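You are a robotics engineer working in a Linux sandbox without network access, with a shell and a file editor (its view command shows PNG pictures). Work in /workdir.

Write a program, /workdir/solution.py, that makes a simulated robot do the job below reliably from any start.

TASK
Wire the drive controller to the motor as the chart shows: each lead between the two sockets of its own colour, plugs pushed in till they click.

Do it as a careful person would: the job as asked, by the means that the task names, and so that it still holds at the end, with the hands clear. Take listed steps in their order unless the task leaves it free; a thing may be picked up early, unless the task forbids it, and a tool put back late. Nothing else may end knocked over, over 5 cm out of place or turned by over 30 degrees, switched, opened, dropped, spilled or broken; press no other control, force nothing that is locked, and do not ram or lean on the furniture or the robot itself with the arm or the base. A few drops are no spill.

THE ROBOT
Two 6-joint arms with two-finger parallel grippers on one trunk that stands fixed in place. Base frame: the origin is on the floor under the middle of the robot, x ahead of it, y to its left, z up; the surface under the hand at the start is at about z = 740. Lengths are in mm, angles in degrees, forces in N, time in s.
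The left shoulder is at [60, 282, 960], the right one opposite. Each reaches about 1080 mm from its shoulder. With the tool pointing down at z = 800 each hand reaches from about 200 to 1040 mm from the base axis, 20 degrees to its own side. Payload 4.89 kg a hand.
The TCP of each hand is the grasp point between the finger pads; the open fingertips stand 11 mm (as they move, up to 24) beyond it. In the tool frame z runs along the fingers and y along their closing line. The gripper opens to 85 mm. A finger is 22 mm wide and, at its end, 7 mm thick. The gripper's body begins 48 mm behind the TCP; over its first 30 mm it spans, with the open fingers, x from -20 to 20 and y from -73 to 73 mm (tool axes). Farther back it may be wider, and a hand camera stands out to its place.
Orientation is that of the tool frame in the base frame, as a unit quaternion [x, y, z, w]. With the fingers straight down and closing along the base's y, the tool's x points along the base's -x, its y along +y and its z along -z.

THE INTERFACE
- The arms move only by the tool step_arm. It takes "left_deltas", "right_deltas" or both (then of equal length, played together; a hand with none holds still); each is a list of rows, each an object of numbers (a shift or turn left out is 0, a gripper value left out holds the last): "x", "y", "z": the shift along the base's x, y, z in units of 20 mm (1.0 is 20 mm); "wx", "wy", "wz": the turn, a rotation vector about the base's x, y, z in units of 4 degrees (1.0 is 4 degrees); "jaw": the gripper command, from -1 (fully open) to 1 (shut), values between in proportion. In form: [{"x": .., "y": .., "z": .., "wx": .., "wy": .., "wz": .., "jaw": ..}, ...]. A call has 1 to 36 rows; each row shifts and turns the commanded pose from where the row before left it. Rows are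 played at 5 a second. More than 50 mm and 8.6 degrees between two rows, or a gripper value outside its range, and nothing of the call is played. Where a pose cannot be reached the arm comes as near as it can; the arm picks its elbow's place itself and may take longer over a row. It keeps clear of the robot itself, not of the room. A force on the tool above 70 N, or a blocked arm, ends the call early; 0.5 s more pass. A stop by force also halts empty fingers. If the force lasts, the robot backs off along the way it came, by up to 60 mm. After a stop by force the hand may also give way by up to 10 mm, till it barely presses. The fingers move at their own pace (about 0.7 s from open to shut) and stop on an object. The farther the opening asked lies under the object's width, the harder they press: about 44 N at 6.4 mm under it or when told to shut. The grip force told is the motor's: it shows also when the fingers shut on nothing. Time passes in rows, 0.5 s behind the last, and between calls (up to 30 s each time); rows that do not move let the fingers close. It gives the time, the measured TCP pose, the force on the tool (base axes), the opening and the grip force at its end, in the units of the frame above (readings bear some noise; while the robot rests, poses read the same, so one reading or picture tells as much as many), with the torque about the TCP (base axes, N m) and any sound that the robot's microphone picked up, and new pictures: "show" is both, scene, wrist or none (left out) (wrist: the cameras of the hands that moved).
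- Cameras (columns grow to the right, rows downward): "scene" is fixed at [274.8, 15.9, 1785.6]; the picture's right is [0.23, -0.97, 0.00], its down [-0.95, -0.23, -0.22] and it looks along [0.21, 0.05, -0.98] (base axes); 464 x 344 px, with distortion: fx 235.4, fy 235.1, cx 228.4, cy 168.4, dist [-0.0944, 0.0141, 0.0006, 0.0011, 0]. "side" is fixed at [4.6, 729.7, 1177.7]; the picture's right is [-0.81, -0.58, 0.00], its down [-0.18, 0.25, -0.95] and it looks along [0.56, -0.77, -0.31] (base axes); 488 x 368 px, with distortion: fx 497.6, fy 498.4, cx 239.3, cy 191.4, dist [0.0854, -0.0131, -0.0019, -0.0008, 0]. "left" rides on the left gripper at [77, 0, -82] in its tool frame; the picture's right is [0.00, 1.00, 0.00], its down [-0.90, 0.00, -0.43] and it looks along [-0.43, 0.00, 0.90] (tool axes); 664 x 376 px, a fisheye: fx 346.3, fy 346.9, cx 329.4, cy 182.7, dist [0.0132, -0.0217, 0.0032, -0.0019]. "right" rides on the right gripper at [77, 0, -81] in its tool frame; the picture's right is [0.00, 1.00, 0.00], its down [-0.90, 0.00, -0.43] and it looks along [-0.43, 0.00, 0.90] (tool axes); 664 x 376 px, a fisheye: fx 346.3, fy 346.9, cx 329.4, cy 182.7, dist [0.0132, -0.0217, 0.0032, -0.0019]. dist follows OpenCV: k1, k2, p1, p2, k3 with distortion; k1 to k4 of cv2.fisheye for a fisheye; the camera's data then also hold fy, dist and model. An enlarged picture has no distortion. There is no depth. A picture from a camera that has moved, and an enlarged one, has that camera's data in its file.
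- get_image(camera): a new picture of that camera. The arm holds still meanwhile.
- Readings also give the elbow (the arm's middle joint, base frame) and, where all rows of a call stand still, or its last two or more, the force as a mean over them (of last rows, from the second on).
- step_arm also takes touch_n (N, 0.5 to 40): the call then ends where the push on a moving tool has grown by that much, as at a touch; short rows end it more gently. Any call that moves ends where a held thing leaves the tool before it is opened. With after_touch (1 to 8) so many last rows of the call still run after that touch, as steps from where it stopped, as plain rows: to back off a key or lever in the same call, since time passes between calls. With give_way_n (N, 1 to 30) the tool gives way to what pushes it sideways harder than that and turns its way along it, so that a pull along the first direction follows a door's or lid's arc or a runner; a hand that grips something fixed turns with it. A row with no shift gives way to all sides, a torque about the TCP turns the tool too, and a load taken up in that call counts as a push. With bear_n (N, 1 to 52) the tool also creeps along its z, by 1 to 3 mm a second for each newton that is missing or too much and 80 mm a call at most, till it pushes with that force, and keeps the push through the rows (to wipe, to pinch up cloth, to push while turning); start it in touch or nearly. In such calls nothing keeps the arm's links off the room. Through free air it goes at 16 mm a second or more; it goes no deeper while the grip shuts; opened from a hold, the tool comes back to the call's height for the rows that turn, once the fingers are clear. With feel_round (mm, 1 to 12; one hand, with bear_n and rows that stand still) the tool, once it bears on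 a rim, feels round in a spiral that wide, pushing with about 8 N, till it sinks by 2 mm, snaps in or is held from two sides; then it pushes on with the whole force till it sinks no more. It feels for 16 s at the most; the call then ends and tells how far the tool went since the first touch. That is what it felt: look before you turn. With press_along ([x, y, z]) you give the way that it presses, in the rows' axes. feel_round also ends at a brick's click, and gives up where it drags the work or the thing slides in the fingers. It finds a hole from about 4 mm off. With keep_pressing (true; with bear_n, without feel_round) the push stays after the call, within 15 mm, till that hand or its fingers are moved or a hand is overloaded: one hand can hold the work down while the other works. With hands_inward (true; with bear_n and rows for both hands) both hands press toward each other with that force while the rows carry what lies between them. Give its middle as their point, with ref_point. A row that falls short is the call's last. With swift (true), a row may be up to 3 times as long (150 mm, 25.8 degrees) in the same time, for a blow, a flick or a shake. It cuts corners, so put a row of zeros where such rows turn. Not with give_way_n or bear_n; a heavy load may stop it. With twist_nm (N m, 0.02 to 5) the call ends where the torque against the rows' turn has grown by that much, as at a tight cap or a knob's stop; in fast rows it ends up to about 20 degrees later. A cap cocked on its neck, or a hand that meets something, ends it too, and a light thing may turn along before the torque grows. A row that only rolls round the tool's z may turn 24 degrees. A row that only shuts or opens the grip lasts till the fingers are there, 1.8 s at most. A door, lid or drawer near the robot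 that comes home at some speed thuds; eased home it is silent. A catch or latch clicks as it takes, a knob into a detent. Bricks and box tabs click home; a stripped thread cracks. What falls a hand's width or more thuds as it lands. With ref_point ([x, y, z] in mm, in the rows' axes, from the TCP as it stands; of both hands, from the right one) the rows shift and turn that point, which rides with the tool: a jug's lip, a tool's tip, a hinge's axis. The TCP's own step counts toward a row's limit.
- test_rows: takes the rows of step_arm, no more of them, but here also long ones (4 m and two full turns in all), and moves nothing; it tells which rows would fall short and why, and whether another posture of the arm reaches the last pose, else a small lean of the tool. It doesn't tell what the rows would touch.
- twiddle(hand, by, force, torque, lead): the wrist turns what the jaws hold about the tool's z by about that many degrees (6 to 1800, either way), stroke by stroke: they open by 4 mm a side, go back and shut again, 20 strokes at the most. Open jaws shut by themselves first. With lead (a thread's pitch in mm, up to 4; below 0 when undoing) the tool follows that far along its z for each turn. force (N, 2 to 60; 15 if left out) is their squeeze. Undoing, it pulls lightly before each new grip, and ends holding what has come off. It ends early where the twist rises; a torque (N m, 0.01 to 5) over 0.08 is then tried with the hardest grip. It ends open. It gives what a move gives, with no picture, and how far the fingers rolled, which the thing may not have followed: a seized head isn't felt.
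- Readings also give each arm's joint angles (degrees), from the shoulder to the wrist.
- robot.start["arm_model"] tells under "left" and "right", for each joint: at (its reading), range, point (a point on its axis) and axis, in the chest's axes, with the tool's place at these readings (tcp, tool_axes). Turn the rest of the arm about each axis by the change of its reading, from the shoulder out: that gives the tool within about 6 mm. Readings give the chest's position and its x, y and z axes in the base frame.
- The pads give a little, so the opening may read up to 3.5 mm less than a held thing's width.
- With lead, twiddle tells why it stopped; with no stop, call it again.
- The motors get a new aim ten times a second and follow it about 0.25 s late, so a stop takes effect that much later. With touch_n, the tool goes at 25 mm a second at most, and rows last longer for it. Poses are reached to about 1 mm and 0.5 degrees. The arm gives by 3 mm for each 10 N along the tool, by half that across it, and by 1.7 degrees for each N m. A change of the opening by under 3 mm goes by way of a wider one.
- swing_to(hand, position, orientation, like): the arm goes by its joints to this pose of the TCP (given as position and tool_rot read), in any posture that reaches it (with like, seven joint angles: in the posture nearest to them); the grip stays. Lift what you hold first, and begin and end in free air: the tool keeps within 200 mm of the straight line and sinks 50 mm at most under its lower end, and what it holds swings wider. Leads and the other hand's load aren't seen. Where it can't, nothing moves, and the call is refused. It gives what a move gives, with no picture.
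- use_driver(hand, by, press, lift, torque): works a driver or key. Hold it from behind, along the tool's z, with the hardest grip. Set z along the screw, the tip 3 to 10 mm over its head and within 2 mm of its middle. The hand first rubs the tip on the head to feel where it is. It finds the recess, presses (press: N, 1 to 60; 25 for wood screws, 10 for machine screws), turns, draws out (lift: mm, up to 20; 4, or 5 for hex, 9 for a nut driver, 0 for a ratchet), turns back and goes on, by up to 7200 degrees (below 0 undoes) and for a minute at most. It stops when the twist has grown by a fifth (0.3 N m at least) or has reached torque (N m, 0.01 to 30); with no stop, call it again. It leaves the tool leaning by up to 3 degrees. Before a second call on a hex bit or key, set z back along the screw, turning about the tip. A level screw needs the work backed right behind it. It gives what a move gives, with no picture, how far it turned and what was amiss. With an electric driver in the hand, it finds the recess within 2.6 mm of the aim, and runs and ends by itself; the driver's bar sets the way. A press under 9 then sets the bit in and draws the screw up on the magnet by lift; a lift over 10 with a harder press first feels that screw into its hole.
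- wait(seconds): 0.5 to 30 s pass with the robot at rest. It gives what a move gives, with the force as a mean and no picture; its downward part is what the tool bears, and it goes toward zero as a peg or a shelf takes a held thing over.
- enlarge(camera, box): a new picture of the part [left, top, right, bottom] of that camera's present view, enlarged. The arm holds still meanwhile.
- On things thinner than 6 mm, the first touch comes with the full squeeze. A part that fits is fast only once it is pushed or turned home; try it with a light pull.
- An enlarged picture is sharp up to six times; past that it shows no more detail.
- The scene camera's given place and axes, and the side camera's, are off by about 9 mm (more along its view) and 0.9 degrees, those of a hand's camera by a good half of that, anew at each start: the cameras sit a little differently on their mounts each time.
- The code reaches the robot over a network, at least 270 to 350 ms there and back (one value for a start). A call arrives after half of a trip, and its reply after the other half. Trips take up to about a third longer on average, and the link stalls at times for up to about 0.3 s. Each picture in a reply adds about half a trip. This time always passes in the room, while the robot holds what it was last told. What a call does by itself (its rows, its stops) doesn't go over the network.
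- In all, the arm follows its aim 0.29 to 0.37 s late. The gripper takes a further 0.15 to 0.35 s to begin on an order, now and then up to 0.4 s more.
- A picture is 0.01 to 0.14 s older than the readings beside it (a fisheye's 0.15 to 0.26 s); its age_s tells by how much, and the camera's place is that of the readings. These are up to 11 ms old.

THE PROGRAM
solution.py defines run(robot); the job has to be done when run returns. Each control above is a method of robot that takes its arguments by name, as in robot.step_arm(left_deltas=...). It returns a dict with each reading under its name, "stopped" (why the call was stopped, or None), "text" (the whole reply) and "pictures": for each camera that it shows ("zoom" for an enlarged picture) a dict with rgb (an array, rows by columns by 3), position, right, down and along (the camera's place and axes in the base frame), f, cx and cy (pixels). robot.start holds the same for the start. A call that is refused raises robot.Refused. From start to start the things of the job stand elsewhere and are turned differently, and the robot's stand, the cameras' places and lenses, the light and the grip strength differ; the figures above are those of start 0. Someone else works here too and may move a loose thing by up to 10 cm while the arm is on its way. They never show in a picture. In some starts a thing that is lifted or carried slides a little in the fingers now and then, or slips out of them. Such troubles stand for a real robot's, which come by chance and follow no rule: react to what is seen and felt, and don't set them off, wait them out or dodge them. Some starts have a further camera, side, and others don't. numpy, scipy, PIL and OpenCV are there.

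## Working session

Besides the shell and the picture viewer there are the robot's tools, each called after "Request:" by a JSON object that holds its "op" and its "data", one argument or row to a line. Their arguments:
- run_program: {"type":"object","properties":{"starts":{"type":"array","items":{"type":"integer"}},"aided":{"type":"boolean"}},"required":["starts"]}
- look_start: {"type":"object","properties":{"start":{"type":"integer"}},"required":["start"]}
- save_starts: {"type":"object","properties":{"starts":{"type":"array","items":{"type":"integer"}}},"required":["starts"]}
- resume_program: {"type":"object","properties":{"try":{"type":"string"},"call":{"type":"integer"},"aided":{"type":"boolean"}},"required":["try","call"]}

Start 0 reads:
time: 0.0
left_position: [574.7, 285.9, 1105.4]
left_tool_rot: [0.0, 1.0, 0.0, 0.0]
left_ft_force: [-1.5, 0.6, -0.1]
left_torque: [0.01, 0.0, 0.01]
left_gripper_width: 85.4
left_grip_force: 0.1
left_joint angles: [0.0, 3.3, 0.0, 92.1, 95.4, 90.0, 0.0]
left_elbow: [84.8, 413.7, 1383.7]
right_position: [600.5, -197.6, 1029.0]
right_tool_rot: [0.0, 1.0, 0.0, 0.0]
right_ft_force: [-0.1, -0.4, 0.0]
right_torque: [0.02, 0.06, 0.02]
right_gripper_width: 85.1
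right_grip_force: 0.1
right_joint angles: [9.1, 12.4, 0.0, 93.1, 105.4, 90.0, 9.1]
right_elbow: [145.6, -398.1, 1373.2]
chest position: [0.1, -0.1, 960.1]
chest axes: [[1.0, 0.0, 0.0], [0.0, 1.0, 0.0], [0.0, 0.0, 1.0]]
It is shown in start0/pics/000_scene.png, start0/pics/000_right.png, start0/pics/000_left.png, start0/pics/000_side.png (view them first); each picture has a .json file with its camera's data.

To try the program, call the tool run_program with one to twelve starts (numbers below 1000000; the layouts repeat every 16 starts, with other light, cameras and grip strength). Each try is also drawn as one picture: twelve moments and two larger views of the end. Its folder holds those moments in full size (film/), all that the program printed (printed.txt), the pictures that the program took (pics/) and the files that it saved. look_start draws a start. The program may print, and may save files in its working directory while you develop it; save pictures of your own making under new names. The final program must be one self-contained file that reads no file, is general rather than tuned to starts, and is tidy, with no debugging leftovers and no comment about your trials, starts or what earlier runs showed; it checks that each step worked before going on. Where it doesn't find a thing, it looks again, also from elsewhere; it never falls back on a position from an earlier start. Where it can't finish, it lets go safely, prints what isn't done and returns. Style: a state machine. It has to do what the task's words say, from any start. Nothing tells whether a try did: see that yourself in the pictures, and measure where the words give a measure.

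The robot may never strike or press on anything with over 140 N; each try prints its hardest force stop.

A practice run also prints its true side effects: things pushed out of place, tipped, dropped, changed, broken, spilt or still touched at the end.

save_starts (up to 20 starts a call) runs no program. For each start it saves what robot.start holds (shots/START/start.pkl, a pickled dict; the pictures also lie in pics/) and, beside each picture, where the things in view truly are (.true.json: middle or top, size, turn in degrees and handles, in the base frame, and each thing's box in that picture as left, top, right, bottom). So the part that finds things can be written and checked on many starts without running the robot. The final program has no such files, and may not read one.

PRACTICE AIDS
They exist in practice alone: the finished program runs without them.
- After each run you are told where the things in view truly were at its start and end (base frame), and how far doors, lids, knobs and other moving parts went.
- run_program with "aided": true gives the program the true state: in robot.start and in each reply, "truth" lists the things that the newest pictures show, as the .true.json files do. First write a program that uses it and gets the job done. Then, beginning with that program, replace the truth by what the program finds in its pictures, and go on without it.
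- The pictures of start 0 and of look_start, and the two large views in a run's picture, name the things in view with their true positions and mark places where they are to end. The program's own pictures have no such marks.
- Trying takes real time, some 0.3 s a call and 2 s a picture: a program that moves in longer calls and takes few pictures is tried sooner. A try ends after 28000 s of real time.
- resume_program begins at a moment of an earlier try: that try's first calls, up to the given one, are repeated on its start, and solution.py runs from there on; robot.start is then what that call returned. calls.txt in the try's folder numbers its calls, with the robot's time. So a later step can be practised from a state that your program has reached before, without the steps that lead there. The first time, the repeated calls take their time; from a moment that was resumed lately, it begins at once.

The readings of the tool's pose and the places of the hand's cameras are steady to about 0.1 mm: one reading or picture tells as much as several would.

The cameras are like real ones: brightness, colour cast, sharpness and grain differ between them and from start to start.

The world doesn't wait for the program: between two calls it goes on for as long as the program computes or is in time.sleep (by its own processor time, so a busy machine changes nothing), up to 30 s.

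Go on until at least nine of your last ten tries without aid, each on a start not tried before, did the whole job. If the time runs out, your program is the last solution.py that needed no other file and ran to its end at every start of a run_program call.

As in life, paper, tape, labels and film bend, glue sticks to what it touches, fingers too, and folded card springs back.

```bash
cd /workdir; ls -laR . | head -60; cat start0/pics/*.json; nproc; free -g; python3 -c "import cv2, numpy, scipy; print(cv2.__version__, numpy.__version__, scipy.__version__)"; python3 --version
```

```text
.:
total 16
drwxr-xr-x  4 agent agent 4096 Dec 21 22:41 .
drwxr-xr-x 22 root  root  4096 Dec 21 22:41 ..
drwxr-xr-x  2 agent agent 4096 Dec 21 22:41 pics
drwxr-xr-x  3 agent agent 4096 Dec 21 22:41 start0

./pics:
total 8
drwxr-xr-x 2 agent agent 4096 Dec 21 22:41 .
drwxr-xr-x 4 agent agent 4096 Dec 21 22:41 ..

./start0:
total 12
drwxr-xr-x 3 agent agent 4096 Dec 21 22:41 .
drwxr-xr-x 4 agent agent 4096 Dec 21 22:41 ..
drwxr-xr-x 2 agent agent 4096 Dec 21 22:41 pics

./start0/pics:
total 1168
drwxr-xr-x 2 agent agent   4096 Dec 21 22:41 .
drwxr-xr-x 3 agent agent   4096 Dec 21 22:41 ..
-rw-r--r-- 1 agent agent    271 Jan  1  1970 000_left.json
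-rw-r--r-- 1 agent agent 337120 Jan  1  1970 000_left.png
-rw-r--r-- 1 agent agent    272 Jan  1  1970 000_right.json
-rw-r--r-- 1 agent agent 320621 Jan  1  1970 000_right.png
-rw-r--r-- 1 agent agent    271 Jan  1  1970 000_scene.json
-rw-r--r-- 1 agent agent 243717 Jan  1  1970 000_scene.png
-rw-r--r-- 1 agent agent    274 Jan  1  1970 000_side.json
-rw-r--r-- 1 agent agent 259882 Jan  1  1970 000_side.png
{"position": [497.9, 286.7, 1187.1], "right": [0.0006, 1.0, -0.0008], "down": [0.9027, -0.0001, 0.4303], "along": [0.4303, -0.001, -0.9027], "f": 346.3, "cx": 329.4, "cy": 182.7, "fy": 346.9, "dist": [0.0132, -0.0217, 0.0032, -0.0019], "model": "fisheye", "age_s": 0.175}{"position": [523.1, -198.4, 1109.9], "right": [0.0008, 1.0, -0.0007], "down": [0.9027, -0.0004, 0.4304], "along": [0.4304, -0.001, -0.9027], "f": 346.3, "cx": 329.4, "cy": 182.7, "fy": 346.9, "dist": [0.0132, -0.0217, 0.0032, -0.0019], "model": "fisheye", "age_s": 0.196}{"position": [274.8, 15.9, 1785.6], "right": [0.232, -0.9727, 0.0], "down": [-0.9496, -0.2265, -0.2169], "along": [0.211, 0.0503, -0.9762], "f": 235.4, "cx": 228.4, "cy": 168.4, "fy": 235.1, "dist": [-0.0944, 0.0141, 0.0006, 0.0011, 0], "model": "radial", "age_s": 0.057}{"position": [4.6, 729.7, 1177.7], "right": [-0.8112, -0.5847, 0.0], "down": [-0.1817, 0.252, -0.9505], "along": [0.5558, -0.7711, -0.3107], "f": 497.6, "cx": 239.3, "cy": 191.4, "fy": 498.4, "dist": [0.0854, -0.0131, -0.0019, -0.0008, 0], "model": "radial", "age_s": 0.056}2
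               total        used        free      shared  buff/cache   available
Mem:               3           0           3           0           0           3
Swap:              0           0           0
4.12.0 2.3.5 1.16.1
Python 3.13.15
```

View /workdir/start0/pics/000_scene.png

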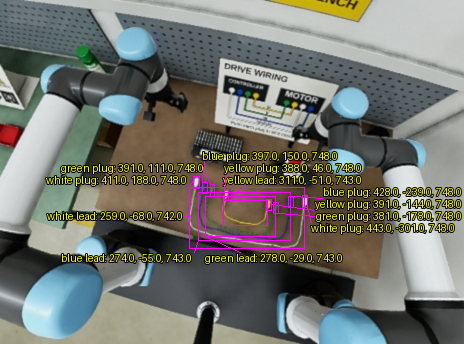

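View /workdir/start0/pics/000_right.png

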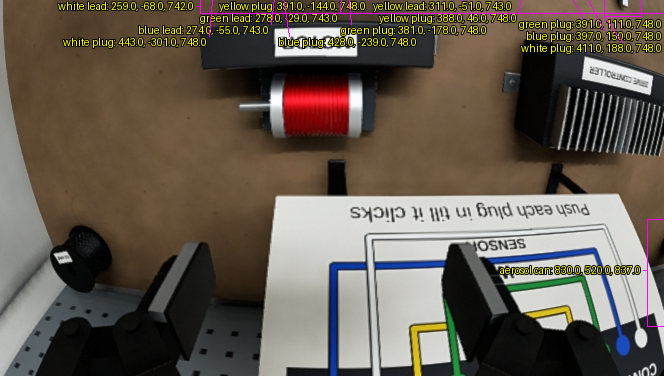

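View /workdir/start0/pics/000_left.png

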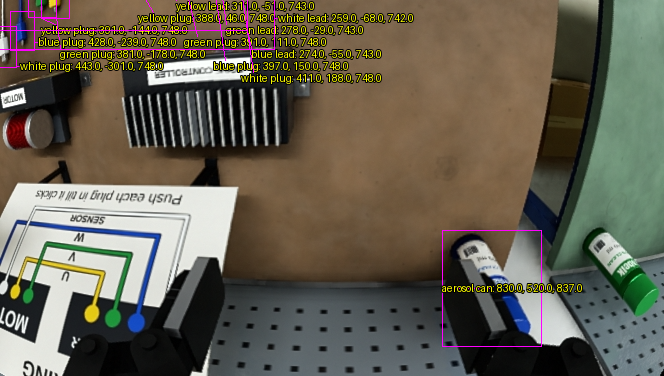

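View /workdir/start0/pics/000_side.png

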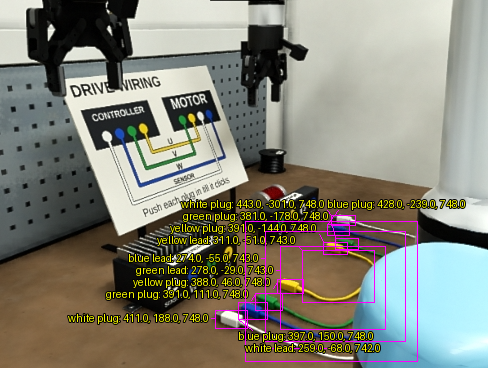

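Request:
{"op": "save_starts", "data": {
  "starts": [0,1,2,3,4,5,6,7,8,9,10,11,12,13,14,15]
}}

```text
shots/0: start.pkl, pics/000_scene.true.json, pics/000_right.true.json, pics/000_left.true.json, pics/000_side.true.json
shots/1: start.pkl, pics/000_scene.true.json, pics/000_right.true.json, pics/000_left.true.json, pics/000_side.true.json
shots/2: start.pkl, pics/000_scene.true.json, pics/000_right.true.json, pics/000_left.true.json, pics/000_side.true.json
shots/3: start.pkl, pics/000_scene.true.json, pics/000_right.true.json, pics/000_left.true.json, pics/000_side.true.json
shots/4: start.pkl, pics/000_scene.true.json, pics/000_right.true.json, pics/000_left.true.json, pics/000_side.true.json
shots/5: start.pkl, pics/000_scene.true.json, pics/000_right.true.json, pics/000_left.true.json, pics/000_side.true.json
shots/6: start.pkl, pics/000_scene.true.json, pics/000_right.true.json, pics/000_left.true.json, pics/000_side.true.json
shots/7: start.pkl, pics/000_scene.true.json, pics/000_right.true.json, pics/000_left.true.json, pics/000_side.true.json
shots/8: start.pkl, pics/000_scene.true.json, pics/000_right.true.json, pics/000_left.true.json, pics/000_side.true.json
shots/9: start.pkl, pics/000_scene.true.json, pics/000_right.true.json, pics/000_left.true.json, pics/000_side.true.json
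shots/10: start.pkl, pics/000_scene.true.json, pics/000_right.true.json, pics/000_left.true.json, pics/000_side.true.json
shots/11: start.pkl, pics/000_scene.true.json, pics/000_right.true.json, pics/000_left.true.json, pics/000_side.true.json
shots/12: start.pkl, pics/000_scene.true.json, pics/000_right.true.json, pics/000_left.true.json, pics/000_side.true.json
shots/13: start.pkl, pics/000_scene.true.json, pics/000_right.true.json, pics/000_left.true.json, pics/000_side.true.json
shots/14: start.pkl, pics/000_scene.true.json, pics/000_right.true.json, pics/000_left.true.json, pics/000_side.true.json
shots/15: start.pkl, pics/000_scene.true.json, pics/000_right.true.json, pics/000_left.true.json, pics/000_side.true.json
```

Request:
{"op": "look_start", "data": {
  "start": 1
}}

```text
time: 0.0
left_position: [543.9, 135.4, 1067.5]
left_tool_rot: [0.0, 1.0, 0.0, 0.0]
left_ft_force: [0.1, 0.0, 0.2]
left_torque: [-0.01, 0.02, -0.01]
left_gripper_width: 85.2
left_grip_force: 0.2
left_joint angles: [16.6, 8.0, 0.0, 92.4, 100.5, 90.0, 16.6]
left_elbow: [113.5, 395.2, 1381.2]
right_position: [498.1, -256.8, 1074.5]
right_tool_rot: [0.0, 1.0, 0.0, 0.0]
right_ft_force: [-0.4, 0.0, 0.1]
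right_torque: [-0.06, -0.02, -0.02]
right_gripper_width: 85.4
right_grip_force: 0.2
right_joint angles: [3.8, -5.2, 0.0, 104.9, 99.8, 90.0, 3.8]
right_elbow: [21.1, -417.6, 1382.6]
chest position: [-0.0, -0.1, 959.9]
chest axes: [[1.0, 0.0, 0.0], [0.0, 1.0, 0.0], [0.0, 0.0, 1.0]]
pictures: runs/002_start1/pics/000_scene.png, runs/002_start1/pics/000_right.png, runs/002_start1/pics/000_left.png, runs/002_start1/pics/000_side.png
```

```bash
cd /workdir; ls shots/0/pics; cat shots/0/pics/000_scene.true.json; echo; python3 -c "
import pickle
d=pickle.load(open('shots/0/start.pkl','rb'))
for k,v in d.items():
    if k=='pictures':
        for c,p in v.items(): print(c,{a:(b if a!='rgb' else b.shape) for a,b in p.items()})
    else: print(k,':',v)
"
python3 -c "
from PIL import Image
W=Image.new('RGB',(464*4,344*4))
for i in range(16):
    W.paste(Image.open(f'shots/{i}/pics/000_scene.png'),((i%4)*464,(i//4)*344))
W.save('/tmp/m.png')
W=Image.new('RGB',(488*4,368*4))
for i in range(16):
    W.paste(Image.open(f'shots/{i}/pics/000_side.png'),((i%4)*488,(i//4)*368))
W.save('/tmp/m2.png')
"
```

```text
000_left.json
000_left.png
000_left.true.json
000_right.json
000_right.png
000_right.true.json
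000_scene.json
000_scene.png
000_scene.true.json
000_side.json
000_side.png
000_side.true.json
{"time_s": 0.0, "things": [{"name": "yellow lead", "centre": [311.0, -51.0, 743.0], "corners": [[305.0, 31.0, 742.0], [308.0, -133.0, 742.0], [368.0, -145.0, 748.0], [364.0, 45.0, 748.0]], "top_z": 748.0, "box": [223, 200, 267, 225]}, {"name": "yellow plug", "centre": [388.0, 46.0, 748.0], "size": [16.0, 16.0, 52.0], "yaw": -89.0, "tilt": 90, "foot_top_z": [740.0, 756.0], "box": [224, 189, 228, 200]}, {"name": "yellow plug", "centre": [391.0, -144.0, 748.0], "size": [16.0, 16.0, 52.0], "yaw": -89.0, "tilt": 90, "foot_top_z": [740.0, 756.0], "box": [266, 199, 271, 210]}, {"name": "green lead", "centre": [278.0, -29.0, 743.0], "corners": [[261.0, -162.0, 742.0], [357.0, -178.0, 748.0], [368.0, 112.0, 748.0], [271.0, 104.0, 742.0]], "top_z": 748.0, "box": [205, 196, 275, 236]}, {"name": "green plug", "centre": [391.0, 111.0, 748.0], "size": [16.0, 16.0, 52.0], "yaw": -92.0, "tilt": 90, "foot_top_z": [740.0, 756.0], "box": [210, 184, 214, 196]}, {"name": "green plug", "centre": [381.0, -178.0, 748.0], "size": [16.0, 16.0, 52.0], "yaw": -91.0, "tilt": 90, "foot_top_z": [740.0, 756.0], "box": [273, 202, 278, 213]}, {"name": "blue lead", "centre": [274.0, -55.0, 743.0], "corners": [[234.0, 111.0, 742.0], [264.0, -231.0, 742.0], [404.0, -241.0, 748.0], [374.0, 148.0, 748.0]], "top_z": 748.0, "box": [198, 192, 290, 240]}, {"name": "blue plug", "centre": [397.0, 150.0, 748.0], "size": [16.0, 16.0, 52.0], "yaw": -86.0, "tilt": 90, "foot_top_z": [740.0, 756.0], "box": [202, 182, 207, 193]}, {"name": "blue plug", "centre": [428.0, -239.0, 748.0], "size": [16.0, 16.0, 52.0], "yaw": -86.0, "tilt": 90, "foot_top_z": [740.0, 756.0], "box": [288, 196, 293, 207]}, {"name": "white lead", "centre":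 [259.0, -68.0, 742.0], "corners": [[218.0, 158.0, 742.0], [247.0, -297.0, 742.0], [417.0, -303.0, 748.0], [385.0, 186.0, 748.0]], "top_z": 748.0, "box": [189, 187, 304, 248]}, {"name": "white plug", "centre": [411.0, 188.0, 748.0], "size": [18.0, 16.0, 55.0], "yaw": -86.0, "tilt": 90, "foot_top_z": [740.0, 756.0], "box": [193, 176, 199, 188]}, {"name": "white plug", "centre": [443.0, -301.0, 748.0], "size": [18.0, 16.0, 55.0], "yaw": -86.0, "tilt": 90, "foot_top_z": [740.0, 756.0], "box": [302, 195, 307, 207]}, {"name": "aerosol can", "centre": [830.0, 520.0, 837.0], "size": [64.0, 64.0, 195.0], "yaw": -104.0, "tilt": 0, "foot_top_z": [740.0, 935.0]}]}
stopped : None
text : time: 0.0
left_position: [574.7, 285.9, 1105.4]
left_tool_rot: [0.0, 1.0, 0.0, 0.0]
left_ft_force: [-1.5, 0.6, -0.1]
left_torque: [0.01, 0.0, 0.01]
left_gripper_width: 85.4
left_grip_force: 0.1
left_joint angles: [0.0, 3.3, 0.0, 92.1, 95.4, 90.0, 0.0]
left_elbow: [84.8, 413.7, 1383.7]
right_position: [600.5, -197.6, 1029.0]
right_tool_rot: [0.0, 1.0, 0.0, 0.0]
right_ft_force: [-0.1, -0.4, 0.0]
right_torque: [0.02, 0.06, 0.02]
right_gripper_width: 85.1
right_grip_force: 0.1
right_joint angles: [9.1, 12.4, 0.0, 93.1, 105.4, 90.0, 9.1]
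right_elbow: [145.6, -398.1, 1373.2]
chest position: [0.1, -0.1, 960.1]
chest axes: [[1.0, 0.0, 0.0], [0.0, 1.0, 0.0], [0.0, 0.0, 1.0]]
time : 0.0
left_position : [574.7, 285.9, 1105.4]
left_tool_rot : [0.0, 1.0, 0.0, 0.0]
left_ft_force : [-1.5, 0.6, -0.1]
left_torque : [0.01, 0.0, 0.01]
left_gripper_width : 85.4
left_grip_force : 0.1
left_joint angles : [0.0, 3.3, 0.0, 92.1, 95.4, 90.0, 0.0]
left_elbow : [84.8, 413.7, 1383.7]
right_position : [600.5, -197.6, 1029.0]
right_tool_rot : [0.0, 1.0, 0.0, 0.0]
right_ft_force : [-0.1, -0.4, 0.0]
right_torque : [0.02, 0.06, 0.02]
right_gripper_width : 85.1
right_grip_force : 0.1
right_joint angles : [9.1, 12.4, 0.0, 93.1, 105.4, 90.0, 9.1]
right_elbow : [145.6, -398.1, 1373.2]
chest position : [0.1, -0.1, 960.1]
chest axes : [[1.0, 0.0, 0.0], [0.0, 1.0, 0.0], [0.0, 0.0, 1.0]]
scene {'position': array([ 274.8,   15.9, 1785.6]), 'right': array([ 0.232 , -0.9727,  0.    ]), 'down': array([-0.9496, -0.2265, -0.2169]), 'along': array([ 0.211 ,  0.0503, -0.9762]), 'f': 235.4, 'cx': 228.4, 'cy': 168.4, 'fy': 235.1, 'dist': array([-0.0944,  0.0141,  0.0006,  0.0011,  0.    ]), 'model': 'radial', 'age_s': 0.057, 'rgb': (344, 464, 3)}
right {'position': array([ 523.1, -198.4, 1109.9]), 'right': array([ 8.e-04,  1.e+00, -7.e-04]), 'down': array([ 9.027e-01, -4.000e-04,  4.304e-01]), 'along': array([ 0.4304, -0.001 , -0.9027]), 'f': 346.3, 'cx': 329.4, 'cy': 182.7, 'fy': 346.9, 'dist': array([ 0.0132, -0.0217,  0.0032, -0.0019]), 'model': 'fisheye', 'age_s': 0.196, 'rgb': (376, 664, 3)}
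left {'position': array([ 497.9,  286.7, 1187.1]), 'right': array([ 6.e-04,  1.e+00, -8.e-04]), 'down': array([ 9.027e-01, -1.000e-04,  4.303e-01]), 'along': array([ 0.4303, -0.001 , -0.9027]), 'f': 346.3, 'cx': 329.4, 'cy': 182.7, 'fy': 346.9, 'dist': array([ 0.0132, -0.0217,  0.0032, -0.0019]), 'model': 'fisheye', 'age_s': 0.175, 'rgb': (376, 664, 3)}
side {'position': array([   4.6,  729.7, 1177.7]), 'right': array([-0.8112, -0.5847,  0.    ]), 'down': array([-0.1817,  0.252 , -0.9505]), 'along': array([ 0.5558, -0.7711, -0.3107]), 'f': 497.6, 'cx': 239.3, 'cy': 191.4, 'fy': 498.4, 'dist': array([ 0.0854, -0.0131, -0.0019, -0.0008,  0.    ]), 'model': 'radial', 'age_s': 0.056, 'rgb': (368, 488, 3)}
arm_model : {'left': {'at': [-0.02, 3.29, 0.0, 92.09, 95.4, 89.98, -0.01], 'range': [[-170.0, 170.0], [-95.0, 112.0], [0.0, 0.0], [2.0, 164.0], [-66.0, 273.0], [-170.0, 170.0], [-175.0, 175.0]], 'point': [[60.0, 420.0, 0.0], [60.1, 282.0, 0.0], [60.1, 282.0, 0.0], [84.4, 413.0, 424.3], [474.7, 413.2, 387.5], [474.7, 286.2, 387.5], [574.8, 286.2, 287.6]], 'axis': [[0.0, 0.0, -1.0], [-0.0004, 1.0, 0.0], [0.0, 0.0, 0.0], [-0.0004, 1.0, 0.0], [0.0004, -1.0, 0.0], [1.0, 0.0004, 0.0002], [-0.0002, 0.0003, 1.0]], 'slides': [False, False, False, False, False, False, False], 'tcp': [574.8, 286.1, 145.5], 'tool_axes': [[-1.0, -0.0002, -0.0002], [-0.0002, 1.0, -0.0003], [0.0002, -0.0003, -1.0]]}, 'right': {'at': [9.1, 12.35, 0.0, 93.06, 105.41, 90.0, 9.1], 'range': [[-170.0, 170.0], [-95.0, 112.0], [0.0, 0.0], [2.0, 164.0], [-66.0, 273.0], [-170.0, 170.0], [-175.0, 175.0]], 'point': [[60.0, -420.0, 0.0], [38.2, -283.7, 0.0], [38.2, -283.7, 0.0], [148.7, -398.7, 415.2], [521.8, -338.9, 311.0], [501.7, -213.5, 311.0], [600.4, -197.7, 211.0]], 'axis': [[0.0, 0.0, 1.0], [-0.1582, 0.9874,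 0.0], [0.0, 0.0, 0.0], [-0.1582, 0.9874, 0.0], [0.1582, -0.9874, 0.0], [-0.9874, -0.1582, 0.0], [0.0, 0.0001, -1.0]], 'slides': [False, False, False, False, False, False, False], 'tcp': [600.4, -197.7, 69.0], 'tool_axes': [[-1.0, 0.0, 0.0], [0.0, 1.0, 0.0001], [0.0, 0.0001, -1.0]]}}
```

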